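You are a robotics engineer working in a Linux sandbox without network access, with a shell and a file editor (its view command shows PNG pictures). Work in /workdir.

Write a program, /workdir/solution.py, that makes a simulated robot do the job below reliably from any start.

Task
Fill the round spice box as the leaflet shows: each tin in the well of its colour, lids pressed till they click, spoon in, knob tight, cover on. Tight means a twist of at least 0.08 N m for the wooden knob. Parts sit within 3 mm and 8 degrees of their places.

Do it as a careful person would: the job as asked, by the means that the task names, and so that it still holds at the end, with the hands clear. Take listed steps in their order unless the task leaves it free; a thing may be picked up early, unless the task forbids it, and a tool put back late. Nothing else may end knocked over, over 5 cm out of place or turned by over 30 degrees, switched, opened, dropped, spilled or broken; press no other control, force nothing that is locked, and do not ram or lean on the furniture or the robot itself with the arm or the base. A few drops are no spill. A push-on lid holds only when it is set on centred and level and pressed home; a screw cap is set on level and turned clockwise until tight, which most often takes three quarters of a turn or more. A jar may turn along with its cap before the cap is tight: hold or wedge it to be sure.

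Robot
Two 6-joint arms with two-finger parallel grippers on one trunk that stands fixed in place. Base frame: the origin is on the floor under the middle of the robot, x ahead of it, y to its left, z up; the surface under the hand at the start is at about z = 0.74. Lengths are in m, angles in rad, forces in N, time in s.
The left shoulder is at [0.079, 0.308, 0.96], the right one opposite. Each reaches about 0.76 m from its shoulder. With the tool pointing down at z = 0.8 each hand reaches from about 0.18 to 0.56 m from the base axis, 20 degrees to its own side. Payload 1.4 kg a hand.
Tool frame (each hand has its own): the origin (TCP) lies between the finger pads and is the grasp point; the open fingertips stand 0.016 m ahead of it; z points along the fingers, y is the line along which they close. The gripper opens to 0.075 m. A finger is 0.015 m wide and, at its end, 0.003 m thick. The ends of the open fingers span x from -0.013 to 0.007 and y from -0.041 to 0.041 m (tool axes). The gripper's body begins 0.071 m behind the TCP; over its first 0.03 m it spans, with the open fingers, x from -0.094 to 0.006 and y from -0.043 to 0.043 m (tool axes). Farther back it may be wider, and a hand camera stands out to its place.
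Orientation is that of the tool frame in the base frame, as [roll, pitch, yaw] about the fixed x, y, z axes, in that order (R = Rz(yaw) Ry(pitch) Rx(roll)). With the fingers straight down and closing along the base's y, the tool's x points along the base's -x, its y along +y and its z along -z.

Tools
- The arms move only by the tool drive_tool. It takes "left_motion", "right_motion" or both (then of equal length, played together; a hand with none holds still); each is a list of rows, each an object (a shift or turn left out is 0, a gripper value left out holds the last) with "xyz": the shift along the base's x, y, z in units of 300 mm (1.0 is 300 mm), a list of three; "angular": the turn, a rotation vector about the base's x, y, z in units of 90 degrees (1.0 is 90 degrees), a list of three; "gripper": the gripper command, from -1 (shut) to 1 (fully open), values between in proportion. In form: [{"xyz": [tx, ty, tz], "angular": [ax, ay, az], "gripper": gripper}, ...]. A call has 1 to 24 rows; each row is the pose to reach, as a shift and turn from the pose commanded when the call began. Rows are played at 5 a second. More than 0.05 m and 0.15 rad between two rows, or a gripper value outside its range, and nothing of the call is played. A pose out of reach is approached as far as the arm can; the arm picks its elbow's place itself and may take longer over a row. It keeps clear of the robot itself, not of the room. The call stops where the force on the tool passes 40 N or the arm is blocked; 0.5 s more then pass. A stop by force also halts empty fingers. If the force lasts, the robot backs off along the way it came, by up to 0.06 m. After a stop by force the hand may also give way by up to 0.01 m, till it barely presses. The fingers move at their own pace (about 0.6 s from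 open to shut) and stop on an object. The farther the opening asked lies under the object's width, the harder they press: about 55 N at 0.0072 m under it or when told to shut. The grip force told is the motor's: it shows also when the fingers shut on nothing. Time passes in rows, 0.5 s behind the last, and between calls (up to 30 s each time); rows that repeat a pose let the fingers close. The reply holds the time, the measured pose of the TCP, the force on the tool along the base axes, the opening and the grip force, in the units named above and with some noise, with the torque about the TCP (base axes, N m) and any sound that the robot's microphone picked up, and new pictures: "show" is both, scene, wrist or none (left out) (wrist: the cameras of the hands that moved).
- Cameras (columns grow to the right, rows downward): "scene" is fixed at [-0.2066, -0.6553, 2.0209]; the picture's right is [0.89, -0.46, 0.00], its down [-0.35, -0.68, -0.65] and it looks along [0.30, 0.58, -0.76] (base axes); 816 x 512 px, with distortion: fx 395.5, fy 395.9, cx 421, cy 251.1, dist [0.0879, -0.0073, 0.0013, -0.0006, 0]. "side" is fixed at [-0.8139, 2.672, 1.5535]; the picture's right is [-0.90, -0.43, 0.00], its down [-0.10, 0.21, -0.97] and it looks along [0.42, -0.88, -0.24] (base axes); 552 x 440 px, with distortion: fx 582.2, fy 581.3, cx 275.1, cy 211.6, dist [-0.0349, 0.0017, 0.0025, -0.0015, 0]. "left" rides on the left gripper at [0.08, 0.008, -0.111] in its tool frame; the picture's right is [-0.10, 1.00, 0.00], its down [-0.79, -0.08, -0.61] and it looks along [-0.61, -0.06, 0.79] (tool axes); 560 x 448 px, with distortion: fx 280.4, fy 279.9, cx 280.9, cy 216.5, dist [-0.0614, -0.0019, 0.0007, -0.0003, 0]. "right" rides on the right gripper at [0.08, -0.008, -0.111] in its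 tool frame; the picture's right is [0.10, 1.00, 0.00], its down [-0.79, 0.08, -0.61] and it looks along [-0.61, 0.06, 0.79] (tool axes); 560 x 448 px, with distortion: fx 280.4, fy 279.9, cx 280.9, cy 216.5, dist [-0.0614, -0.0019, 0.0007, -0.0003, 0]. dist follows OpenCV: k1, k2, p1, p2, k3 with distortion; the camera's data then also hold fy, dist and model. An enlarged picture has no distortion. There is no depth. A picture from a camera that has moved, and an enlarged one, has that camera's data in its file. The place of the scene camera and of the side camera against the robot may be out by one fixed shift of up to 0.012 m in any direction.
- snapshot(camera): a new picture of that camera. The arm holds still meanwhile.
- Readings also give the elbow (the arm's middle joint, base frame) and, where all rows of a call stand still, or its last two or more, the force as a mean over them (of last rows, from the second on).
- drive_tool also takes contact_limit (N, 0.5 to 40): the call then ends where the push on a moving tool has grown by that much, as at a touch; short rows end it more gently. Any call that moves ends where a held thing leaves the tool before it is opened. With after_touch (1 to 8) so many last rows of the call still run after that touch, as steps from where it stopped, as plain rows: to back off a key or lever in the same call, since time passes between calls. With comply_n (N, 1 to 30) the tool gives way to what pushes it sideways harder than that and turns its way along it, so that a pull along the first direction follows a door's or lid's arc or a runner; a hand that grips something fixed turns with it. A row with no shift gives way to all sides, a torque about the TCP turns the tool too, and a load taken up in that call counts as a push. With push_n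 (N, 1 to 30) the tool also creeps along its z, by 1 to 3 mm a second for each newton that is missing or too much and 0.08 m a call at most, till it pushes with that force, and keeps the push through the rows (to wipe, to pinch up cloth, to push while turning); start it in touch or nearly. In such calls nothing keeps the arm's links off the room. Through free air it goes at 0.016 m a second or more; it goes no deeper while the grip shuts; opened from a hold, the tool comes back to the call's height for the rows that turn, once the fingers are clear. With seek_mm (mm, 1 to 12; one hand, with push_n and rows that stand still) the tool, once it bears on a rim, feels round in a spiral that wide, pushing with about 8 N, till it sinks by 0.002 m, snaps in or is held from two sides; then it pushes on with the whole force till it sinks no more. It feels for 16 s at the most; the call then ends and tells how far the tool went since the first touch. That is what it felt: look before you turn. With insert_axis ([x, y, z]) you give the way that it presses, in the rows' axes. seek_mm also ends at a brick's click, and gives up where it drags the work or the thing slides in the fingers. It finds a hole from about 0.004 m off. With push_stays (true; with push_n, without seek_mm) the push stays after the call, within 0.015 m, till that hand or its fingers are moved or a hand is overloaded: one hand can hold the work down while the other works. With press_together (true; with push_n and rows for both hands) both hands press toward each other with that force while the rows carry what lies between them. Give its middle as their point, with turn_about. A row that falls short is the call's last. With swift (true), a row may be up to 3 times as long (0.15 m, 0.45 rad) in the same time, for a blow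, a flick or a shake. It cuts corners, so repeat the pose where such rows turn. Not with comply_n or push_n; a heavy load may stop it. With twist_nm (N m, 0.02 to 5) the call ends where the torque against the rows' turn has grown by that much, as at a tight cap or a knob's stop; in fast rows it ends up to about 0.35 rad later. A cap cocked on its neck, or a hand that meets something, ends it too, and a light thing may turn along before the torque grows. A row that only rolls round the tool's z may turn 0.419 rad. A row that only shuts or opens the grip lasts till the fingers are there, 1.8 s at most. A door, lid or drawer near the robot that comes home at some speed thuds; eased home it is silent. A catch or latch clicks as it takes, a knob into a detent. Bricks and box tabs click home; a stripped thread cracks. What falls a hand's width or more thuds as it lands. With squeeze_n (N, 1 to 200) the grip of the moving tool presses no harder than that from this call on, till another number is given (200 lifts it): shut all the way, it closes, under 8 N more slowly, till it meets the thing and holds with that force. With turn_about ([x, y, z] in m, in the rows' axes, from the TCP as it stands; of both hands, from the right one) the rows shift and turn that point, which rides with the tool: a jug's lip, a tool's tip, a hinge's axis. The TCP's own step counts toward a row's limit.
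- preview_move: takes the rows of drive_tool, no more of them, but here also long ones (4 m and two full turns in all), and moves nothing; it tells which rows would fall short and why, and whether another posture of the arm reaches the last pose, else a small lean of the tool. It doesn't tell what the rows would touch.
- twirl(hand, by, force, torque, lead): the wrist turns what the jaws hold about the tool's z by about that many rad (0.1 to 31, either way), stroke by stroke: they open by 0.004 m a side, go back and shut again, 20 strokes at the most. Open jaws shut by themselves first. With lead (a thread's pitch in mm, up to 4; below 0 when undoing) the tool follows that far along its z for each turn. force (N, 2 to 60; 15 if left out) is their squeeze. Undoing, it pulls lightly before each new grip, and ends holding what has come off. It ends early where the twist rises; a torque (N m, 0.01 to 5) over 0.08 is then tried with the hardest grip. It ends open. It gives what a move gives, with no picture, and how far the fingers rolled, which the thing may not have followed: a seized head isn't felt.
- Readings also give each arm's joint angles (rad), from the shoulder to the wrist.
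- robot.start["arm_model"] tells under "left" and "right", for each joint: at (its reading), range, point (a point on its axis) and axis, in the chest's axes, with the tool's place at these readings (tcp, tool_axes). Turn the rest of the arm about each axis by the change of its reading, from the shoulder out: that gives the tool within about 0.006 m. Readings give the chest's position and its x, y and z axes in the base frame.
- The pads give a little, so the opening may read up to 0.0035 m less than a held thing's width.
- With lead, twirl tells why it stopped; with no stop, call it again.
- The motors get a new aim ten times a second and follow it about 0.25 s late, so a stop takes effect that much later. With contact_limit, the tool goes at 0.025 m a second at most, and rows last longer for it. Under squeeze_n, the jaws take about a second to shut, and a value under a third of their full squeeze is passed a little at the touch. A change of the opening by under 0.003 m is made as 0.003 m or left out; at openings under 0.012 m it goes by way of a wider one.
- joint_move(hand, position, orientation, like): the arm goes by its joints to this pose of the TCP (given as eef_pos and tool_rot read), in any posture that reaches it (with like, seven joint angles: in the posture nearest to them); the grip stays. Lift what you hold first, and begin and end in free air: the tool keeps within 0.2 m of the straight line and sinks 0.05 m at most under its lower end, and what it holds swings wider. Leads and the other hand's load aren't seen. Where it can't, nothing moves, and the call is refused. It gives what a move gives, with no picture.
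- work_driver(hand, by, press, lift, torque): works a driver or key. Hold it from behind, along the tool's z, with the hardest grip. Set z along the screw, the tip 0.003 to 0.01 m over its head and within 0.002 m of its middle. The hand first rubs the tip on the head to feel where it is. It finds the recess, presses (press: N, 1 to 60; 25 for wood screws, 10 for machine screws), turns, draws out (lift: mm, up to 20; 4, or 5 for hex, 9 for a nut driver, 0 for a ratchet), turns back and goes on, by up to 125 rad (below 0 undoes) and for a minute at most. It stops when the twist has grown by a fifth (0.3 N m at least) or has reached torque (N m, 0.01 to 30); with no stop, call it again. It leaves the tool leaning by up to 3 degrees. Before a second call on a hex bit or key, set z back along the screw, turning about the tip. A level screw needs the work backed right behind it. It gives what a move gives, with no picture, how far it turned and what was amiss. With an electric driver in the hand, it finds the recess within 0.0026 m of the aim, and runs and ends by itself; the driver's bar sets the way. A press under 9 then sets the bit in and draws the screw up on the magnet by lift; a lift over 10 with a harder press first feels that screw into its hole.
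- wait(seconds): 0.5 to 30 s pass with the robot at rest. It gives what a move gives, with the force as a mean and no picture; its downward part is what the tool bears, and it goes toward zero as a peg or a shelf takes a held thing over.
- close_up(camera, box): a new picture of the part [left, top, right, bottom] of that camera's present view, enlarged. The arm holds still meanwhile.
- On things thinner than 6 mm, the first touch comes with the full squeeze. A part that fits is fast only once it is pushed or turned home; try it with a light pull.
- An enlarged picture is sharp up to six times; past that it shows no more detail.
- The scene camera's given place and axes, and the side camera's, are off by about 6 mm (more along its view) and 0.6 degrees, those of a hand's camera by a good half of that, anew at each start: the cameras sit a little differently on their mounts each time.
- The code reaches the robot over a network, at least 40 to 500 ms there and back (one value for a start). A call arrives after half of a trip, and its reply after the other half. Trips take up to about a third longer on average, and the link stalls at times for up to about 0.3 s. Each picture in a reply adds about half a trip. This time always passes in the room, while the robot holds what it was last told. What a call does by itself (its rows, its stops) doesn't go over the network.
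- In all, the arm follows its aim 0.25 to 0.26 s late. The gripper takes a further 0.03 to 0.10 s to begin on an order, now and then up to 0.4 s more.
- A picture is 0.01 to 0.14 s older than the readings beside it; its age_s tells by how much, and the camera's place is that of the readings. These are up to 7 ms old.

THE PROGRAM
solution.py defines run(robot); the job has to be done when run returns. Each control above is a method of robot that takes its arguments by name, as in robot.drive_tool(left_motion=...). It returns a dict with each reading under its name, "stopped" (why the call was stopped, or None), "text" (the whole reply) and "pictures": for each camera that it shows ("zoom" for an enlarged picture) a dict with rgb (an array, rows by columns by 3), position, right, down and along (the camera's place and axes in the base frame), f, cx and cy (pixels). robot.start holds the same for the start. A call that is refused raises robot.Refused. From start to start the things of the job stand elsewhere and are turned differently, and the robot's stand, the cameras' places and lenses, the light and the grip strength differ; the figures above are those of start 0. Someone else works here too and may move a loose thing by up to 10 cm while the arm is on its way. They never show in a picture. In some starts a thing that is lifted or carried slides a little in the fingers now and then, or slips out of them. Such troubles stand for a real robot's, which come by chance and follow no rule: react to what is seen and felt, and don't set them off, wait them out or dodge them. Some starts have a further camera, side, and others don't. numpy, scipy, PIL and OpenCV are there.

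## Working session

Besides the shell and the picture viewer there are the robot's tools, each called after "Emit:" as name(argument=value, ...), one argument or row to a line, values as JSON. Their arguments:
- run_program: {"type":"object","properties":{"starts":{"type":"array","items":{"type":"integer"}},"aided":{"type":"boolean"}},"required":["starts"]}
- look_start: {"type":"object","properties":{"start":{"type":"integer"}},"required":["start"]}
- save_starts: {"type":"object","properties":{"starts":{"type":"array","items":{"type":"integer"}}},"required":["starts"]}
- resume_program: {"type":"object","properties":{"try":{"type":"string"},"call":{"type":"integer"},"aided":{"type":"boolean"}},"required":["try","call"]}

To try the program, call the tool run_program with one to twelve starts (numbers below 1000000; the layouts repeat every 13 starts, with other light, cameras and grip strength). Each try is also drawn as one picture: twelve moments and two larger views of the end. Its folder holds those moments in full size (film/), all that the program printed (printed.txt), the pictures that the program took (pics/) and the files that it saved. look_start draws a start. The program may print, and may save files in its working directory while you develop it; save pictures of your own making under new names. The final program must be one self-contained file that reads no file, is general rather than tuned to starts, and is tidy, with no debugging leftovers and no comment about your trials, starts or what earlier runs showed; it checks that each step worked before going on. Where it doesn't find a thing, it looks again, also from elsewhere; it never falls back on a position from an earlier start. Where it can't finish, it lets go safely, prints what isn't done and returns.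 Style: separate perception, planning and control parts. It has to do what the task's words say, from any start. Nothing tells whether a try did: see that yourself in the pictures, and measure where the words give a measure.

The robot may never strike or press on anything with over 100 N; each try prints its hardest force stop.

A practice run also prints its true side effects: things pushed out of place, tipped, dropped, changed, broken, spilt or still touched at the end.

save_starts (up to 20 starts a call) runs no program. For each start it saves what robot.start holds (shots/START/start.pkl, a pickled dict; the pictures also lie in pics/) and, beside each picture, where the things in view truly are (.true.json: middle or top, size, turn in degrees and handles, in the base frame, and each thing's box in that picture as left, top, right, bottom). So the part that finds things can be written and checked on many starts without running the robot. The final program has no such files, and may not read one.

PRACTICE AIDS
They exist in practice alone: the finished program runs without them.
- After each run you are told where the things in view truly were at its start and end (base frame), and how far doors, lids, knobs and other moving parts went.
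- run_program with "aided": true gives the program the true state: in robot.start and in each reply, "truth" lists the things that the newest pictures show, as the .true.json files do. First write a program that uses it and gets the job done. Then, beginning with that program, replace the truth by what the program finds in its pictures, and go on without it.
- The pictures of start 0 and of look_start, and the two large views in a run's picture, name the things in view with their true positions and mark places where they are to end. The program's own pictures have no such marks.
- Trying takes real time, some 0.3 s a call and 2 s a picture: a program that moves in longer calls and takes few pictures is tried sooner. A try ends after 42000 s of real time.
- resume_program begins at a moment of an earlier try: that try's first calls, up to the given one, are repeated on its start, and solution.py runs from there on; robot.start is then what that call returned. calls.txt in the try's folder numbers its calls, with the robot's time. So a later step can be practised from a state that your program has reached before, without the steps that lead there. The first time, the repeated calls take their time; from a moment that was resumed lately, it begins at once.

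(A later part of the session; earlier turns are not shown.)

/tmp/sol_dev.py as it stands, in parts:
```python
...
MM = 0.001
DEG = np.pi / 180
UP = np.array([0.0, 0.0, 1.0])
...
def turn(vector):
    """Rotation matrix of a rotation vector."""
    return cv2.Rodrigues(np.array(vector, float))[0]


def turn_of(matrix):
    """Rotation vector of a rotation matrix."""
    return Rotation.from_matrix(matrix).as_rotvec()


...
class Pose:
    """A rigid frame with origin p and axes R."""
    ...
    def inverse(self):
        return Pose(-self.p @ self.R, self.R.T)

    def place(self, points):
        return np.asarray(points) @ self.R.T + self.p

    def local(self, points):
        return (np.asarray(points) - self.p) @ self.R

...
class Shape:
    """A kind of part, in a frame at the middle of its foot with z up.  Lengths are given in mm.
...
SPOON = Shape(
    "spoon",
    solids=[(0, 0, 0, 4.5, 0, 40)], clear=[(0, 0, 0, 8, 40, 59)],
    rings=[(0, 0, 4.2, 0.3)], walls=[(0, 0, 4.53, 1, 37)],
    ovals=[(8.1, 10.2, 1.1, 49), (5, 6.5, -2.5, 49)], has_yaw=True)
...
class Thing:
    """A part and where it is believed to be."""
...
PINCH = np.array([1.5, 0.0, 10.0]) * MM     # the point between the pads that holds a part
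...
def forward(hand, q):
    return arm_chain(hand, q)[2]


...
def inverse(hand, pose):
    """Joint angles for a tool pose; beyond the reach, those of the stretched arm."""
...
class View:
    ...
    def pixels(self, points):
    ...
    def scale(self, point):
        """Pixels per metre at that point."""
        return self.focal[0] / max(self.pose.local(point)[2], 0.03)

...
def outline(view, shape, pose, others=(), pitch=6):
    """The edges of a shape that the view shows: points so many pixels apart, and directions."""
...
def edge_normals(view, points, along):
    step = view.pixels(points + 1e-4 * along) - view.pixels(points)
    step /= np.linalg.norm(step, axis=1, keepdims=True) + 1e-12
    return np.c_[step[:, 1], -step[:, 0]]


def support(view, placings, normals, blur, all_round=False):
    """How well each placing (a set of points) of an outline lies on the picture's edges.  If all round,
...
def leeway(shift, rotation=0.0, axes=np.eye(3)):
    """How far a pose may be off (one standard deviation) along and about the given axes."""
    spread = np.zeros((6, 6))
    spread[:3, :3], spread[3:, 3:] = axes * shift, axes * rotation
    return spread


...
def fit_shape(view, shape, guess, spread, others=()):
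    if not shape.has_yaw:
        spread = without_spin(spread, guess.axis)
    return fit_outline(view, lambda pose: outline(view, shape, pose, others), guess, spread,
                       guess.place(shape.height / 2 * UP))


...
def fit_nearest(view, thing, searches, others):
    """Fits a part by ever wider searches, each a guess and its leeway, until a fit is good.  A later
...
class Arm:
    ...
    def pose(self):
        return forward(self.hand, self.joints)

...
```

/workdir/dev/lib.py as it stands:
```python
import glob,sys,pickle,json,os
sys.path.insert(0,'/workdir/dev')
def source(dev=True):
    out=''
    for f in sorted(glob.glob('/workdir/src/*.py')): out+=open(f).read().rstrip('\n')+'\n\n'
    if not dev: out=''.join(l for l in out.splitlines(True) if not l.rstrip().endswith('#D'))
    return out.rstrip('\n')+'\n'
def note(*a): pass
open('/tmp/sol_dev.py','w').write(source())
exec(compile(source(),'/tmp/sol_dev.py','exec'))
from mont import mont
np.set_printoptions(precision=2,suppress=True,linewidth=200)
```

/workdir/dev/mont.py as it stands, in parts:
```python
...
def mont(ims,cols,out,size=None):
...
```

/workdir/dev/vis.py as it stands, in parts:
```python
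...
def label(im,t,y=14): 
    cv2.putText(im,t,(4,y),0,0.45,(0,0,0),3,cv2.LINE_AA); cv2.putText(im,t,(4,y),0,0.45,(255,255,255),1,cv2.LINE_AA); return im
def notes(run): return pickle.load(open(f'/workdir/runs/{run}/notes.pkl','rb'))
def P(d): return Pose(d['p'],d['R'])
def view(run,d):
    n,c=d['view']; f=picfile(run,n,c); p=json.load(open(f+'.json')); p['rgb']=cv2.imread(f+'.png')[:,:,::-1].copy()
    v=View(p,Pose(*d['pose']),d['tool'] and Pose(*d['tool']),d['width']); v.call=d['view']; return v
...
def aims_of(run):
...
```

```bash
cd /workdir && python dev/log.py 032_start148 380 410 plan,inspect,held,base,seated,gripped,dipped,rim,trouble,follow | cut -c1-170; python dev/log.py 032_start149 165 182 plan,inspect,held,gripped,trouble,follow,call | cut -c1-170; python - <<'EOF'
import sys; sys.path.insert(0,'/workdir/dev')
from vis import *
np.set_printoptions(precision=1)
for run,c in (('032_start148',392),('032_start149',177)):
    A=aims_of(run); h,o,q=A[c]; print(o/DEG); print(np.c_[q/DEG,[forward(h,a).p/MM for a in q]][-9:])
    print([n for n in notes(run) if n[1]=='calibrate'][-1][5][h][0]/DEG)
EOF
```

```text
381 held spoon m 0.68 n 94 d [-3.7  5.5 -0.5] lean [28.9 -9.7]
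381 base box m 0.54 n 1326 d [ 0.1 -0.2 -0.1] lean [0.1 0.4]
381 base box m 0.54 n 1325 d [-0.  -0.2  0.2] lean [0.1 0.4]
383 held spoon m 0.57 n 115 d [-0.7 -0.4 -0.3] lean [24.9 -8.5]
383 base box m 0.58 n 1027 d [ 0.3 -0.7  0.5] lean [-0.5 -0.1]
383 base box m 0.58 n 1014 d [ 0.1 -0.   0. ] lean [-0.5 -0.2]
385 held spoon m 0.58 n 113 d [0.2 1.5 0.8] lean [ 27.9 -10.1]
385 base box m 0.55 n 1070 d [ 0.8 -0.  -0.3] lean [-0.4 -0. ]
385 base box m 0.55 n 1079 d [-0.2 -0.   0.1] lean [-0.4  0.2]
387 held spoon m 0.63 n 117 d [-3.2 -3.5 -2.5] lean [25.6 -8.1]
387 base box m 0.55 n 1035 d [-0.5 -0.3  0.7] lean [-0.5  0. ]
387 base box m 0.55 n 1032 d [-0.  0. -0.] lean [-0.5  0. ]
389 held spoon m 0.56 n 118 d [-4.6 -8.5 -5.4] lean [24.3 -5.8]
389 base box m 0.59 n 1842 d [-0.1 -0.2 -0.2] lean [0.1 0.2]
389 base box m 0.60 n 1833 d [ 0.  0. -0.] lean [0.1 0.2]
391 held spoon m 0.54 n 118 d [1.1 2.1 1.1] lean [25.9 -5.7]
391 base box m 0.53 n 1007 d [-0.  -0.   0.3] lean [0.1 0.5]
391 base box m 0.53 n 1012 d [-0.1 -0.1  0.1] lean [0.1 0.5]
392 trouble the right arm stopped: out of reach
395 follow r [-0.01 -0.01  0.69 -0.98  0.09 -0.07] [ 1 -1  1 -1  0  0] [ 1.1  0.8 -3.2]
395 trouble no room for the right hand with the spoon
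397 follow r [ 0.01  0.52 -0.96  0.55  0.02 -0.05] [ 1 -1 -1  1  0  0] [0.4 0.5 0. ]
398 follow r [ 0.16 -0.04 -0.54  0.58  0.15 -0.09] [-1  1 -1  1 -1  1] [-0.2  0.8  2.3]
399 follow r [-0.24 -0.99 -0.    1.22 -0.66  0.08] [-1  1  1 -1 -1  1] [-0.9 -0.7  8.8]
402 follow r [ 0.03  0.1  -0.15 -0.07  0.04 -0.06] [ 0 -1 -1  1  0  0] [ 0.4  0.5 -0.3]
402 plan spoon [245.6  55.3 740.9] left 8 None
403 follow r [ 0.03 -0.7  -0.02  0.09 -0.   -0.14] [-1 -1  1  1 -1 -1] [-0.4  0.4  2.6]
405 follow l [-0.13 -0.23  0.16 -0.26  0.3   0.07] [-1  1  1 -1 -1 -1] [-0.9 -1.3  0.6]
406 inspect spoon m 0.25 n 86 d [ 6.5 13.2  3.3] lean [1.  0.1]
407 trouble the spoon is not where it was
409 follow l [ 0.19  0.24 -0.01 -0.13  0.1   0.18] [ 0 -1 -1  1  0  0] [ 0.8  0.4 -1.2]
165 drive_tool t 347.4 []
165 follow l [ 0.04 -0.54 -0.11  0.05 -0.09 -0.06] [0 1 0 0 0 0] [ 1.8 -0.6  4.8]
166 drive_tool t 349.7 []
166 follow l [-0.08 -0.36  0.03  0.28 -0.23  0.11] [ 1  1  1 -1  1  0] [-0.1  0.2  2.5]
167 drive_tool t 351.2 []
168 drive_tool t 352.7 []
169 drive_tool t 355.0 []
169 follow l [-0.05  0.13  0.11 -0.14 -0.1  -0.05] [ 0 -1 -1  1  0  0] [-0.4  0.  -1.4]
170 close_up t None ['1.72 times; it has an f, cx and cy of its own']
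170 plan chili [242.6 165.6 739.9] right 15 None
171 joint_move t 357.1 []
172 drive_tool t 358.5 []
173 drive_tool t 363.2 []
173 follow l [-0.16  0.09  0.66  0.   -0.15 -0.15] [ 1 -1  1  1 -1 -1] [-1.8 -2.2 -2.7]
174 drive_tool t 369.0 []
175 drive_tool t 370.1 []
175 follow r [ 0.39  0.06  0.62 -0.51 -0.13 -0.11] [ 1  1  1 -1 -1 -1] [-3.9  0.2 -3.2]
176 close_up t None ['1.65 times; it has an f, cx and cy of its own']
176 inspect chili m 0.87 n 193 d [-4.6  2.4  7.5] lean [1.5 0.3]
177 drive_tool t 374.3 []
177 trouble the right arm stopped: out of reach
177 trouble it found no way there; nothing moved
177 plan chili [238.  168.  747.4] right 8 None
178 drive_tool t 378.5 []
178 follow r [-0.42  0.33  0.5  -0.92 -0.51  0.48] [-1  1  1 -1  1  1] [ 2.1  0.2 -4.9]
179 close_up t None ['1.69 times; it has an f, cx and cy of its own']
179 inspect chili m 0.86 n 189 d [ 1.  -1.5 -0.3] lean [0.7 0.2]
180 drive_tool t 382.1 []
180 follow r [-0.11  0.42  0.23 -0.56 -0.11  0.55] [ 1  1  1 -1  1 -1] [ 0.3  0.  -4.5]
181 drive_tool t 383.8 []
182 drive_tool t 385.4 []
[ 50.4  59.8  41.   66.1   3.6 -15.6]
[[ 52.7  77.6  15.2  89.7   9.8  -9.3 374.2  53.7 830.2]
 [ 52.8  78.2  15.2  91.1  10.4  -8.5 369.8  48.6 827.5]
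 [ 53.   78.7  15.2  92.4  10.9  -7.7 365.5  43.5 825.2]
 [ 53.2  79.3  15.2  93.8  11.5  -6.9 361.2  38.4 823. ]
 [ 53.3  79.8  15.2  95.2  12.   -6.  357.1  32.9 821.2]
 [ 53.3  80.4  15.2  96.6  12.4  -5.2 353.1  27.3 819.5]
 [ 53.4  80.9  15.2  98.1  12.9  -4.3 349.1  21.7 818.1]
 [ 53.4  81.1  15.2  98.7  13.1  -4.  347.5  19.5 817.6]
 [ 53.4  81.1  15.2  98.7  13.1  -4.  347.5  19.5 817.6]]
[-0.1  0.   0.2  1.7 -2.7 -2.8]
[ 71.3  54.8  63.7  48.2  -3.4 -21. ]
[[ 71.   51.1  65.6  46.4  -4.1 -19.3 226.  173.4 827.1]
 [ 71.   51.4  65.7  46.2  -4.1 -19.3 225.8 172.7 823.8]
 [ 71.   52.2  66.   45.8  -4.1 -19.3 225.2 171.1 815.7]
 [ 71.   53.1  66.2  45.5  -4.1 -19.3 224.6 169.2 807.7]
 [ 71.   53.9  66.5  45.1  -4.1 -19.3 223.9 167.3 799.6]
 [ 71.   54.7  66.8  44.5  -4.1 -19.3 223.3 165.6 791.6]
 [ 71.   55.4  67.6  43.   -4.1 -19.3 223.3 165.6 783.3]
 [ 71.   55.6  67.9  42.3  -4.1 -19.3 223.5 166.2 780.1]
 [ 71.   55.6  67.9  42.3  -4.1 -19.3 223.5 166.2 780.1]]
[-2.5  0.2  0.  -0.4 -2.5 -0.4]
```

```bash
cd /workdir && python dev/log.py 032_start148 360 381 plan,inspect,held,gripped,dipped,rim,trouble | cut -c1-170; cat dev/pics.py; cat dev/spoons.py; python dev/spoons.py 032
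```

```text
360 held lid m 0.72 n 270 d [-0. -0.  0.] lean [-0.4 -0.5]
361 dipped [-0.  -1.   1.4]
368 plan spoon [ 420.  -357.2  746.9] right 8 None
370 inspect spoon holder m 0.85 n 93 d [1.  1.1 0.3] lean [-0.1 -0.5]
370 inspect spoon m 0.73 n 70 d [-0.  -0.1 -0. ] lean [ 0.1 -0.4]
372 gripped right w 3.5 pinch at [ 0.4  0.5 51.9] q [  -6.   29.  107.   44.   -8. -100.]
375 held spoon m 0.46 n 73 d [-0.4 -0.4  0.1] lean [-1.9  1.1]
377 held spoon m 0.64 n 65 d [-0.   3.6  0. ] lean [ 7.6 -1.9]
379 held spoon m 0.61 n 70 d [-0.3 -0.3 -0.1] lean [ 5.9 -1.9]
381 held spoon m 0.68 n 94 d [-3.7  5.5 -0.5] lean [28.9 -9.7]
import sys; sys.path.insert(0,'/workdir/dev')
from vis import *
def draw(run,call,tag,k=1.0,which=-1,dotted=True):
    n=[n for n in notes(run) if n[0]==call and n[1]==tag][which]; v=view(run,n[2]); im=bgr(v,0.7,k)
    if tag=='discover':
        if n[6]: dots(im,v,*outline(v,SH[n[6]['shape']],P(n[6]),(),8/k),k)
        return label(im,f'{call} {n[3]} {n[4]:.2f}')
    if tag=='look': return label(im,f'{call}')
    if tag=='knob': return label(im,f'{call}')
    sh=SH[n[3]['shape']]
    if dotted: dots(im,v,*outline(v,sh,P(n[4]),[TH(t) for t in n[5]+n[6]] if tag=='base' else (),10/k),k)
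    return label(im,f"{run[4:]} {call} {tag} m{n[4]['match']:.2f} n{n[4]['count']}")
if __name__=='__main__':
    ims=[]
    for a in sys.argv[2:]:
        r,c,t,*w=a.split(':'); ims.append(draw(r,int(c),t,which=int(w[0]) if w else -1))
    mont(ims,int(sys.argv[1]),'v/a.png',(400,320) if int(sys.argv[1])>3 else None)
import sys; sys.path.insert(0,'/workdir/dev')
from vis import *
np.set_printoptions(precision=1,suppress=True,linewidth=200)
kind=sys.argv[2] if sys.argv[2:] else 'spoon'; SEAT={'spoon':SPOON_SEAT,'cover':COVER_SEAT}[kind]
for run in sorted(os.listdir('/workdir/runs')):
    if run<sys.argv[1] or not os.path.exists(f'/workdir/runs/{run}/notes.pkl'): continue
    N=notes(run); C=calls(run); held=None
    for i,n in enumerate(N):
        if n[1]=='held': held=n
        if n[1]=='gripped': g=n
        if n[1]=='base': base=n
        if n[1]=='calibrate': offs=n[5]
        if n[1]=='dipped' and held[3]['shape']==kind:
            h=g[2]; tool=Pose(*held[2]['tool']); ih=tool.inverse()@P(held[4]); seat=P(base[4])@SEAT
            ih0=P(g[4]).inverse()@P(g[5])
            fr=Pose(seat.p,turn((heading(tool.R[:,1])-np.pi/2)*UP)); fr=Pose(seat.p,turn(turn_between(UP,seat.axis))@fr.R)
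            def at(c):
                t=forward(h,inverse(h,tool_pose(C[c][4],h))+offs[h][0])@ih; return fr.local(t.p)/MM,(t.axis@fr.R)[:2]/DEG
            s=next((m for m in N[i:] if m[1]=='seated'),None)
            print(run[2:].replace('start',''),'tilt %2.0f'%(180-tool.lean/DEG),'pre',fr.local(held[4]['p'])/MM,'dip',at(n[0])[0],'in',*at(n[0]+1),'m %.2f'%s[4]['match'] if s else '')
2_143 tilt  7 pre [ 2.5 -2.5 31.9] dip [-0.6  0.4 20.1] in [-0.4  0.8  0.2] [ 0.3 -0.3] m 0.71
2_144 tilt  8 pre [ 1.6 -1.5 28.9] dip [-0.9  0.5 21.5] in [-0.1 -0.4 -1.2] [0.1 0.2] m 0.63
2_145 tilt  1 pre [ 3.2 -1.5 30.5] dip [-1.4  2.1 20.7] in [-0.3  1.2 -2.2] [ 0.3 -0.1] m 0.73
2_146 tilt  9 pre [ 2.6 -2.4 31. ] dip [ 0.4 -0.1 18.6] in [ 1.3 -0.7 -1.5] [-0.2  0.1] m 0.79
2_147 tilt  8 pre [ 2.1 -2.1 30.1] dip [-1.2  0.5 19.4] in [-0.2  0.7 -0.9] [ 0.3 -0.1] m 0.65
2_149 tilt  9 pre [ 1.1 -1.1 28.9] dip [-1.4  2.2 20.7] in [ 0.7 -0.2 -2.8] [ 0.1 -0.2] m 0.61
2_152 tilt 24 pre [ 0.8 -0.7 26.8] dip [-0.4  0.7 20.4] in [ 2.9 -1.1  1.6] [-0.4  0.4] m 0.54
```

```bash
cd /workdir && python dev/pics.py 3 032_start148:375:held 032_start148:377:held 032_start148:379:held 032_start148:381:held 032_start148:383:held 032_start148:391:held
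```

```text
(no output)
```

View /workdir/v/a.png

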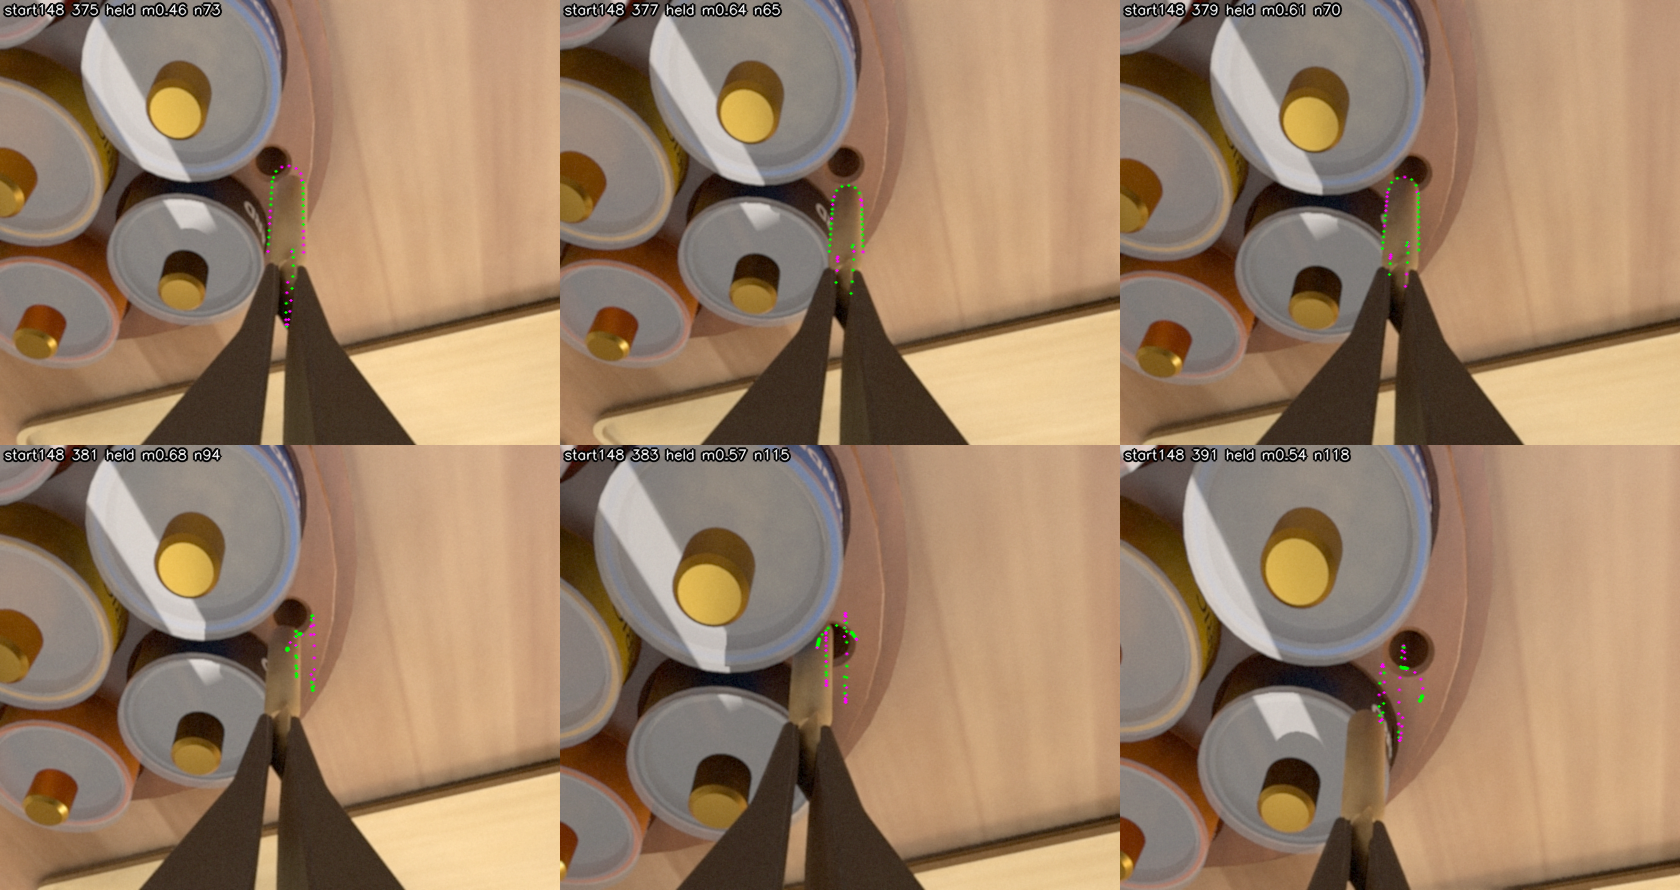

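```bash
cd /workdir && cat > dev/spoonfit.py <<'EOF'
import sys; sys.path.insert(0,'/workdir/dev')
from vis import *
np.set_printoptions(precision=1,suppress=True,linewidth=220)
def groups(lo='025'):
    for run in sorted(os.listdir('/workdir/runs')):
        if run<lo or not os.path.exists(f'/workdir/runs/{run}/notes.pkl'): continue
        G=[]
        for n in notes(run):
            if n[1]=='gripped' and G: break
            if n[1]=='dipped' and G: break
            if n[1]=='held' and n[3]['shape']=='spoon': G.append(n)
        if G: yield run,G[:9]
def tip(v,pose):
    # foot as seen across the ray, mm
    c=v.pose.local(pose.p); return c[:2]/c[2]*0.185/MM
def spread_of(v,pose,shift=(0.8,0.5,0.8),rot=(1.2,3,1)):
    s=leeway(np.array(shift)*MM,np.array(rot)*DEG,v.tool.R)
    s[:3]+=np.cross(s[3:].T,pose.place(SPOON.height/2*UP)-v.tool.place(PINCH)).T
    return s
if __name__=='__main__':
  for run,G in groups():
    ih=Pose(*G[0][2]['tool']).inverse()@P(G[0][3]); a=[];b=[]
    for n in G:
        v=view(run,n[2]); g=v.tool@ih
        f=fit_nearest(v,Thing(SPOON,g),[(g,spread_of(v,g))],[])
        a.append((*(tip(v,P(n[4]))-tip(v,g)),n[4]['match'])); b.append((*(tip(v,f.pose)-tip(v,g)),f.match,(turn_of(f.pose.R@g.R.T)@v.tool.R)[1]/DEG))
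    a,b=np.array(a),np.array(b)
    print(run[1:].replace('start',''),'old v',a[:,1],'| new u %.1f..%.1f v'%(b[:,0].min(),b[:,0].max()),b[:,1],'m %.2f..%.2f'%(b[:,2].min(),b[:,2].max()),'swing %.0f..%.0f'%(b[:,3].min(),b[:,3].max()),flush=True)
EOF
python dev/spoonfit.py
```

```text
25_16 old v [-1.6 -1.6 -1.5 -1.6 -1.5] | new u 1.6..1.7 v [-1.6 -1.6 -1.1 -1.5 -1.4] m 0.73..0.84 swing 1..2
25_18 old v [0.7 0.9 0.9 0.9 0.8 0.8] | new u 0.8..1.5 v [0.9 0.9 0.9 0.8 8.5 0.8] m 0.69..0.80 swing -9..-1
25_19 old v [1. 1. 1.] | new u 0.8..1.4 v [1.  1.  6.5] m 0.51..0.93 swing -7..-1
25_20 old v [1.6 1.8 1.2 1.7 1.6] | new u 1.3..1.6 v [1.7 1.8 1.8 1.7 1.6] m 0.79..0.92 swing -2..-2
25_24 old v [-1.  -1.2 -1.1] | new u 1.8..2.0 v [-1.   0.7 -1.1] m 0.87..0.90 swing -0..1
26_13 old v [0.7 0.8 0.8] | new u 1.1..1.1 v [0.8 0.9 0.9] m 0.67..0.91 swing -1..-1
26_14 old v [-0.7 -0.9  0.5 -0.9  0.9  0.8 -0.7] | new u 0.9..1.2 v [-0.7 -0.8  1.5 -0.9  2.8 -0.7 -0.7] m 0.76..0.86 swing -3..1
26_25 old v [-0.1 -0.2 -0.2 -0.2] | new u 0.9..1.0 v [-0.2 -0.1 -0.2 -0.1] m 0.73..0.81 swing -0..0
26_36 old v [1.3 1.5] | new u 1.7..1.9 v [1.5 5.6] m 0.64..0.85 swing -5..-1
27_114 old v [-0.3 -0.2 -0.2] | new u 1.2..1.4 v [-0.3 -0.3 -0.3] m 0.82..0.87 swing -0..0
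28_105 old v [0.4 0.3 0.3] | new u 1.4..1.5 v [0.4 0.3 0.4] m 0.78..0.88 swing -0..0
28_106 old v [1.2 1.5 1.4 1.4] | new u 1.2..1.3 v [1.4 1.5 1.4 1.4] m 0.75..0.85 swing -2..-1
28_107 old v [0.6 0.8] | new u 1.2..1.3 v [0.7 3.1] m 0.71..0.72 swing -4..-1
28_109 old v [1.6 1.3 2.8 2.9 3.  3.1 3.1 3.  3. ] | new u 1.2..2.0 v [2.9 2.9 2.9 3.  3.  3.  3.  2.8 2.9] m 0.68..0.84 swing -4..-3
28_110 old v [0.6 0.6 0.5] | new u 0.9..1.1 v [0.6 0.6 0.6] m 0.81..0.85 swing -1..-0
28_113 old v [-0.6 -1.3 -1. ] | new u 1.8..2.2 v [-0.8 -1.1 -0.9] m 0.77..0.88 swing 1..2
28_115 old v [0.7 0.9 0.9] | new u 1.8..2.1 v [1.1 0.9 0.9] m 0.75..0.78 swing -1..-1
29_130 old v [1.3 1.4] | new u 1.0..1.1 v [1.5 1.5] m 0.77..0.79 swing -2..-1
29_132 old v [0.4 1.2 1.2 0.8] | new u 1.2..1.7 v [0.9 1.1 1.2 1.3] m 0.48..0.78 swing -1..-1
29_134 old v [0.4 0.3 0.2] | new u 1.0..1.2 v [0.5 0.3 0.3] m 0.77..0.84 swing -0..0
29_137 old v [1.5 1.7 1.5 2. ] | new u 1.3..1.4 v [1.7 1.7 1.5 2. ] m 0.82..0.92 swing -2..-1
29_138 old v [1.8 2.2 2.2] | new u 0.8..1.0 v [2.2 2.2 2.2] m 0.81..0.88 swing -3..-2
29_139 old v [0.9 0.9 1.8 1.7] | new u 1.8..2.1 v [0.9 1.  1.9 1.7] m 0.86..0.93 swing -2..-1
29_142 old v [0.3 0.2 0.2 0.1 0.2] | new u 1.3..1.5 v [0.2 0.  0.1 0.2 1.9] m 0.76..0.82 swing -3..0
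32_143 old v [0.9 2.1 2.  1.9] | new u 1.5..1.7 v [2.  2.  1.8 1.9] m 0.80..0.89 swing -3..-2
32_144 old v [0.5 1.  0.9] | new u 1.3..1.4 v [0.6 1.  0.8] m 0.73..0.80 swing -1..0
32_145 old v [0.2 0.2 0.4] | new u 1.0..1.8 v [0.3 0.  0.4] m 0.72..0.83 swing -1..-0
32_146 old v [-1.6 -1.9] | new u 1.1..1.2 v [-2.  -1.9] m 0.72..0.83 swing 1..1
32_147 old v [0.7 0.7 0.8] | new u 1.4..1.6 v [0.8 0.4 0.8] m 0.84..0.86 swing -1..-1
32_148 old v [ -0.4   2.9   2.5   6.2   5.5   7.4   2.  -10.3  -7.4] | new u 0.4..2.0 v [-1.1  2.8  2.3  2.5  1.3  2.6  8.1  2.4  7.6] m 0.52..0.76 swing -10..2
32_149 old v [-0.  -0.5 -0.5 -0.4] | new u 1.1..1.3 v [-1.2 -0.5 -0.5 -0.4] m 0.81..0.87 swing -0..1
32_152 old v [-0.4  0.6 -0.2 -1.3 -1.  -1.1 -1.3] | new u 1.4..2.0 v [-0.3  0.6  2.5 -1.2 -0.8 -0.6  1.2] m 0.61..0.81 swing -2..2
```

```bash
cd /workdir && cat > dev/spoonfit2.py <<'EOF'
import sys; sys.path.insert(0,'/workdir/dev')
from spoonfit import *
HANDLE=Shape('handle',solids=[(0,0,0,4.5,0,40)],rings=[(0,0,4.2,0.3)],walls=[(0,0,4.53,1,18)])
SW=np.array([(x,y,0) for x in np.arange(-4,4.01,0.25) for y in np.arange(-10,10.01,0.25)])*DEG
def evidence(v,ih):
    g=v.tool@ih
    pts,al=outline(v,HANDLE,g,(),3)
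    lever=pts-v.tool.place(PINCH)
    pl=pts+np.cross((SW@v.tool.R.T)[:,None],lever)
    return support(v,pl,edge_normals(v,pts,al),1)
def posed(ih,w): return Pose(PINCH,turn(w))@Pose(-PINCH)@ih
for run,G in groups():
    ih=Pose(*G[0][2]['tool']).inverse()@P(G[0][3]); a=[];b=[];c=[];E=[]
    for n in G:
        v=view(run,n[2]); g=v.tool@ih
        E.append(evidence(v,ih)); prior=0.01*((SW/DEG/(3,3,1))**2).sum(1)
        k=np.argmax(E[-1]-prior); a.append((*(tip(v,v.tool@posed(ih,SW[k]))-tip(v,g)),E[-1][k]))
        k=np.argmax(np.sum(E,0)-prior); p=v.tool@posed(ih,SW[k]); b.append((*(tip(v,p)-tip(v,g)),E[-1][k]))
        f=fit_shape(v,HANDLE,p,leeway(0.15*MM,0.1*DEG)); c.append((*(tip(v,f.pose)-tip(v,g)),f.match))
    a,b,c=np.array(a),np.array(b),np.array(c)
    print(run[1:].replace('start',''),'each',a[:,1],'| sum u %.1f..%.1f v'%(b[:,0].min(),b[:,0].max()),b[:,1],'s %.2f..%.2f'%(b[:,2].min(),b[:,2].max()),'m %.2f'%c[:,2].min(),flush=True)
EOF
python dev/spoonfit2.py
```

```text
25_16 each [-1.4 -1.4 -1.4  2.2  3.5] | sum u 1.9..1.9 v [-1.4 -1.4 -1.4 -1.4 -1.4] s 0.72..0.83 m 0.68
25_18 each [1. 1. 1. 1. 1. 1.] | sum u 1.3..1.3 v [1. 1. 1. 1. 1. 1.] s 0.76..1.05 m 0.77
25_19 each [1. 1. 1.] | sum u 1.5..1.5 v [1. 1. 1.] s 0.52..0.86 m 0.77
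25_20 each [1.6 2.  2.6 1.8 1.8] | sum u 1.5..1.7 v [1.6 1.8 2.  1.8 1.8] s 0.53..0.94 m 0.72
25_24 each [-1.1 -1.1 -1.1] | sum u 2.0..2.2 v [-1.1 -1.1 -1.1] s 0.93..0.98 m 0.87
26_13 each [0.8 0.8 0.8] | sum u 1.1..1.4 v [0.8 1.  0.8] s 0.88..0.93 m 0.83
26_14 each [-0.8 -0.8  5.4 -0.7  3.4 -0.8  3.6] | sum u 1.2..1.3 v [-0.8 -0.8 -0.8 -0.8 -0.5 -0.5 -0.8] s 0.54..1.11 m 0.66
26_25 each [ 0.1 -0.3 -0.1 -0.1] | sum u 1.1..1.1 v [ 0.1 -0.1 -0.1 -0.1] s 0.87..0.98 m 0.65
26_36 each [1.5 5.8] | sum u 1.8..1.8 v [1.5 1.5] s 0.83..1.37 m 0.87
27_114 each [-0.3 -0.3 -0.3] | sum u 1.4..1.4 v [-0.3 -0.3 -0.3] s 0.79..0.94 m 0.74
28_105 each [0.4 0.4 5.4] | sum u 1.6..1.8 v [0.4 0.4 0.4] s 0.81..0.90 m 0.68
28_106 each [1.2 1.6 1.6 1.6] | sum u 1.4..1.5 v [1.2 1.4 1.4 1.4] s 0.88..1.01 m 0.85
28_107 each [0.5 5.9] | sum u 1.3..1.3 v [0.5 0.7] s 0.67..0.77 m 0.69
28_109 each [2.8 2.8 3.  3.  3.  3.2 3.2 3.  3. ] | sum u 1.3..1.4 v [2.8 2.8 3.  3.  3.  3.  3.  3.  3. ] s 0.69..0.80 m 0.76
28_110 each [3.6 0.5 0.6] | sum u 1.0..1.3 v [3.6 0.5 0.7] s 0.79..0.81 m 0.70
28_113 each [-0.6 -0.6 -1. ] | sum u 1.9..2.1 v [-0.6 -0.6 -0.6] s 0.79..0.96 m 0.78
28_115 each [1.1 0.9 1.1] | sum u 2.3..2.3 v [1.1 1.1 1.1] s 0.75..0.94 m 0.72
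29_130 each [1.4 1.4] | sum u 1.0..1.2 v [1.4 1.4] s 0.95..0.99 m 0.67
29_132 each [7.  1.9 1.2 5.4] | sum u 0.8..0.9 v [7.  5.2 5.7 5.4] s 0.83..1.11 m 0.70
29_134 each [0.5 0.4 0.6] | sum u 1.1..1.4 v [0.5 0.5 0.6] s 0.96..1.10 m 0.78
29_137 each [1.8 1.8 1.8 2. ] | sum u 1.4..1.6 v [1.8 1.8 1.8 1.8] s 0.83..1.00 m 0.85
29_138 each [2.2 2.2 2.4] | sum u 1.1..1.1 v [2.2 2.2 2.2] s 0.93..1.06 m 0.79
29_139 each [1.  1.  2.6 2. ] | sum u 2.1..2.2 v [1.  1.  1.2 1.2] s 0.79..0.98 m 0.77
29_142 each [ 0.1 -0.   0.1  0.1  0.1] | sum u 1.4..1.6 v [0.1 0.1 0.1 0.1 0.1] s 0.71..0.80 m 0.71
32_143 each [2. 2. 2. 2.] | sum u 1.5..1.7 v [2. 2. 2. 2.] s 0.88..1.02 m 0.79
32_144 each [0.8 4.  0.8] | sum u 1.6..1.6 v [0.8 0.8 0.8] s 0.72..0.83 m 0.75
32_145 each [0.3 5.  3.9] | sum u 1.1..1.4 v [0.3 4.8 4.8] s 0.76..0.91 m 0.65
32_146 each [-2.2 -1.8] | sum u 1.2..1.2 v [-2.2 -1.8] s 0.85..0.85 m 0.89
32_147 each [0.7 0.8 0.8] | sum u 1.3..1.5 v [0.7 0.8 0.8] s 0.95..1.04 m 0.83
32_148 each [2.7 2.8 6.4 2.7 9.1 2.4 9.1 2.4 9.2] | sum u 0.6..2.1 v [2.7 2.7 6.8 7.7 9.1 9.1 9.1 9.1 9.1] s 0.56..1.12 m 0.38
32_149 each [-0.7 -0.3 -0.5 -0.3] | sum u 1.2..1.5 v [-0.7 -0.5 -0.5 -0.5] s 0.87..0.98 m 0.77
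32_152 each [-0.3  3.6  2.6  2.  -0.6 -0.4  2. ] | sum u 1.8..2.1 v [-0.3 -0.3 -0.4 -0.4 -0.4 -0.4 -0.4] s 0.67..1.04 m 0.67
```

```bash
cd /workdir && cat > /tmp/c.py <<'EOF'
import sys; sys.path.insert(0,'/workdir/dev')
from spoonfit import *
D=dict(groups()); ims=[]
for r,k in (('029_start132',0),('029_start132',3),('032_start145',1),('026_start36',1),('028_start107',1),('028_start110',0),('026_start14',2),('032_start152',1),('032_start148',0),('032_start148',1),('032_start148',2),('032_start148',4)):
    G=D[r]; ih=Pose(*G[0][2]['tool']).inverse()@P(G[0][3]); v=view(r,G[k][2]); g=v.tool@ih
    c=v.pixels(g.p); s=v.scale(g.p)*MM; z=8/s
    im=cv2.warpAffine(bgr(v),np.array([[z,0,120-z*c[0]],[0,z,120-z*c[1]]]),(240,400),flags=cv2.INTER_CUBIC); cv2.circle(im,(120,120),2,(0,255,0),-1); ims.append(label(im,f'{r} {k}'))
mont(ims,6,'v/a.png')
EOF
python /tmp/c.py
```

```text
(no output)
```

View /workdir/v/a.png

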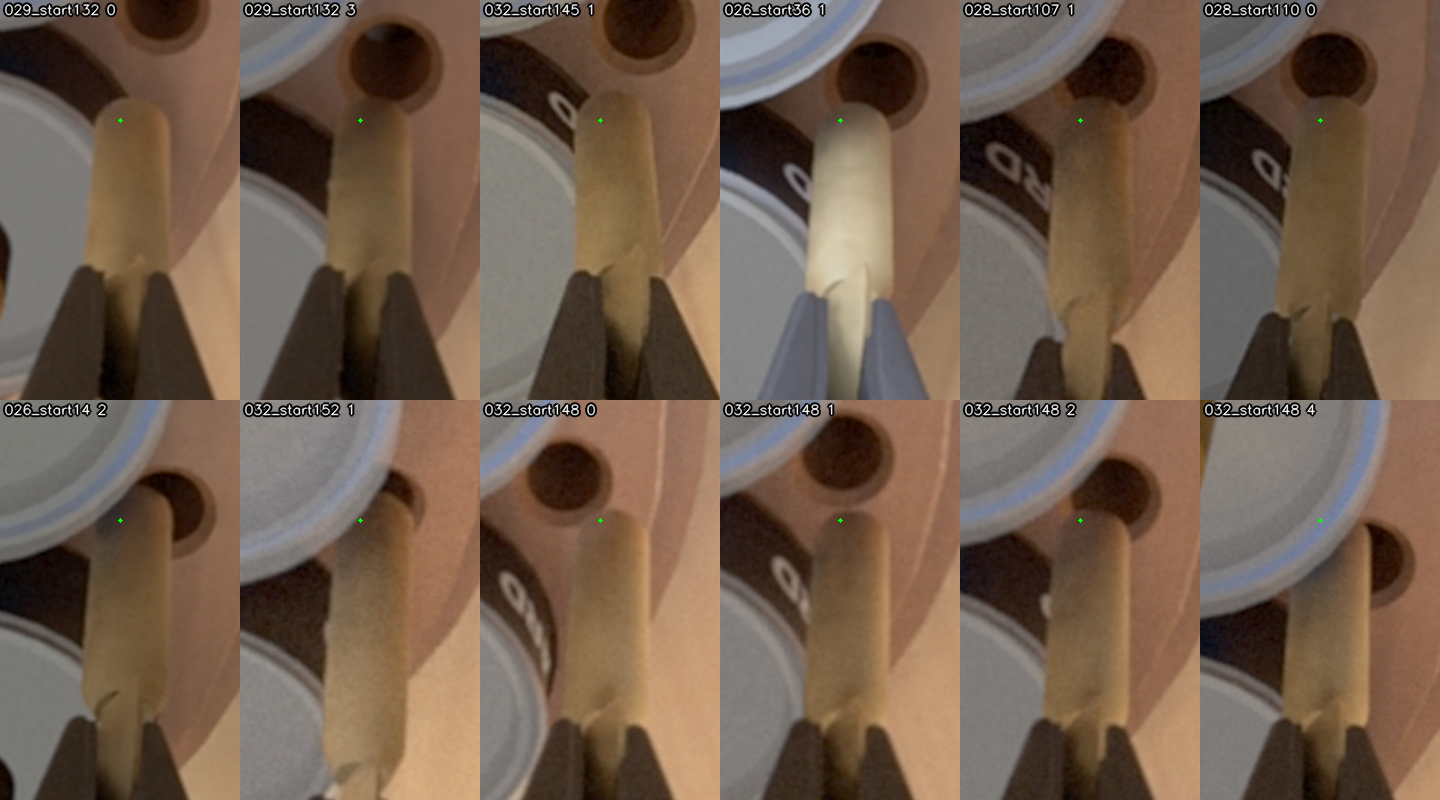

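```bash
cd /workdir && sed -i 's/return support(v,pl,edge_normals(v,pts,al),1)/return support(v,pl,edge_normals(v,pts,al),1,all_round=True)/' dev/spoonfit2.py && python dev/spoonfit2.py | awk '{print}' | cut -c1-150
```

```text
25_16 each [-1.4 -1.4 -1.4 -1.4 -1.4] | sum u 1.9..1.9 v [-1.4 -1.4 -1.4 -1.4 -1.4] s 0.72..0.83 m 0.68
25_18 each [1.  0.8 1.  1.  1.  0.8] | sum u 1.3..1.3 v [1. 1. 1. 1. 1. 1.] s 0.68..1.05 m 0.77
25_19 each [1. 1. 1.] | sum u 1.5..1.5 v [1. 1. 1.] s 0.52..0.86 m 0.77
25_20 each [1.6 2.  2.6 1.8 1.8] | sum u 1.5..1.7 v [1.6 1.8 2.  2.  2. ] s 0.53..0.94 m 0.68
25_24 each [-1.1 -1.1 -1.1] | sum u 2.0..2.2 v [-1.1 -1.1 -1.1] s 0.93..0.98 m 0.87
26_13 each [0.8 0.8 0.8] | sum u 1.1..1.4 v [0.8 1.  0.8] s 0.88..0.93 m 0.83
26_14 each [-0.8 -0.8 -0.9 -0.7 -0.7 -0.8 -0.8] | sum u 1.3..1.5 v [-0.8 -0.8 -0.9 -0.7 -0.7 -0.7 -0.7] s 0.33..1.11 m 0.49
26_25 each [ 0.1 -0.3 -0.1 -0.1] | sum u 1.1..1.1 v [ 0.1 -0.1 -0.1 -0.1] s 0.87..0.98 m 0.65
26_36 each [1.5 5.8] | sum u 1.8..1.8 v [1.5 1.5] s 0.83..1.37 m 0.87
27_114 each [-0.3 -0.3 -0.3] | sum u 1.4..1.4 v [-0.3 -0.3 -0.3] s 0.79..0.94 m 0.74
28_105 each [0.4 0.4 0.2] | sum u 1.6..1.8 v [0.4 0.4 0.4] s 0.81..0.90 m 0.68
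28_106 each [1.2 1.4 1.6 1.6] | sum u 1.4..1.7 v [1.2 1.4 1.4 1.4] s 0.58..0.94 m 0.81
28_107 each [0.5 0.7] | sum u 1.3..1.3 v [0.5 0.7] s 0.67..0.77 m 0.69
28_109 each [2.8 2.8 3.  3.  3.  2.4 3.2 3.  2.8] | sum u 1.3..1.4 v [2.8 2.8 3.  3.  3.  3.  3.  3.  3. ] s 0.48..0.80 m 0.76
28_110 each [0.7 0.5 0.6] | sum u 1.3..1.3 v [0.7 0.5 0.7] s 0.77..0.81 m 0.70
28_113 each [-0.6 -0.6 -1. ] | sum u 1.9..2.1 v [-0.6 -0.8 -0.8] s 0.48..0.79 m 0.78
28_115 each [1.1 0.9 1.1] | sum u 2.3..2.3 v [1.1 1.1 1.1] s 0.75..0.94 m 0.72
29_130 each [1.4 1.4] | sum u 1.0..1.2 v [1.4 1.4] s 0.95..0.99 m 0.67
29_132 each [1.1 1.3 1.1 7.2] | sum u 1.8..1.8 v [1.1 1.1 1.1 1.1] s 0.37..0.98 m 0.49
29_134 each [0.5 0.4 0.6] | sum u 1.1..1.4 v [0.5 0.3 0.4] s 0.96..1.10 m 0.78
29_137 each [1.8 1.8 1.8 1.8] | sum u 1.4..1.6 v [1.8 1.8 1.8 1.8] s 0.83..1.00 m 0.85
29_138 each [2.2 2.2 2.4] | sum u 1.1..1.1 v [2.2 2.2 2.2] s 0.93..1.06 m 0.79
29_139 each [1.  1.  1.7 1.1] | sum u 2.2..2.2 v [1. 1. 1. 1.] s 0.25..0.98 m 0.77
29_142 each [ 0.1 -0.   0.1  0.1  0.1] | sum u 1.4..1.6 v [0.1 0.1 0.1 0.1 0.1] s 0.71..0.80 m 0.71
32_143 each [2.  2.2 2.  2. ] | sum u 1.5..1.7 v [2. 2. 2. 2.] s 0.78..1.02 m 0.79
32_144 each [0.8 0.8 0.8] | sum u 1.6..1.6 v [0.8 0.6 0.6] s 0.65..0.83 m 0.75
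32_145 each [ 0.1 -0.   0.3] | sum u 1.4..1.6 v [0.1 0.2 0.1] s 0.66..0.72 m 0.63
32_146 each [-2.2 -1.8] | sum u 1.2..1.4 v [-2.2 -2. ] s 0.82..0.85 m 0.89
32_147 each [0.7 0.8 0.8] | sum u 1.3..1.5 v [0.7 0.8 0.8] s 0.43..1.04 m 0.83
32_148 each [2.7 2.8 2.7 2.7 7.1 2.4 9.1 2.4 2.6] | sum u 0.9..2.1 v [2.7 2.7 2.7 2.7 3.  2.7 2.9 2.7 2.7] s -0.17..0.84 m 0.55
32_149 each [-1.1 -0.3 -0.5 -0.3] | sum u 1.5..1.8 v [-1.1 -0.9 -0.7 -0.7] s 0.43..0.95 m 0.59
32_152 each [-0.3 -0.5 -0.3 -0.7 -0.6 -0.3 -0.3] | sum u 2.1..2.1 v [-0.3 -0.3 -0.5 -0.5 -0.5 -0.5 -0.5] s 0.36..0.93 m 0.62
```

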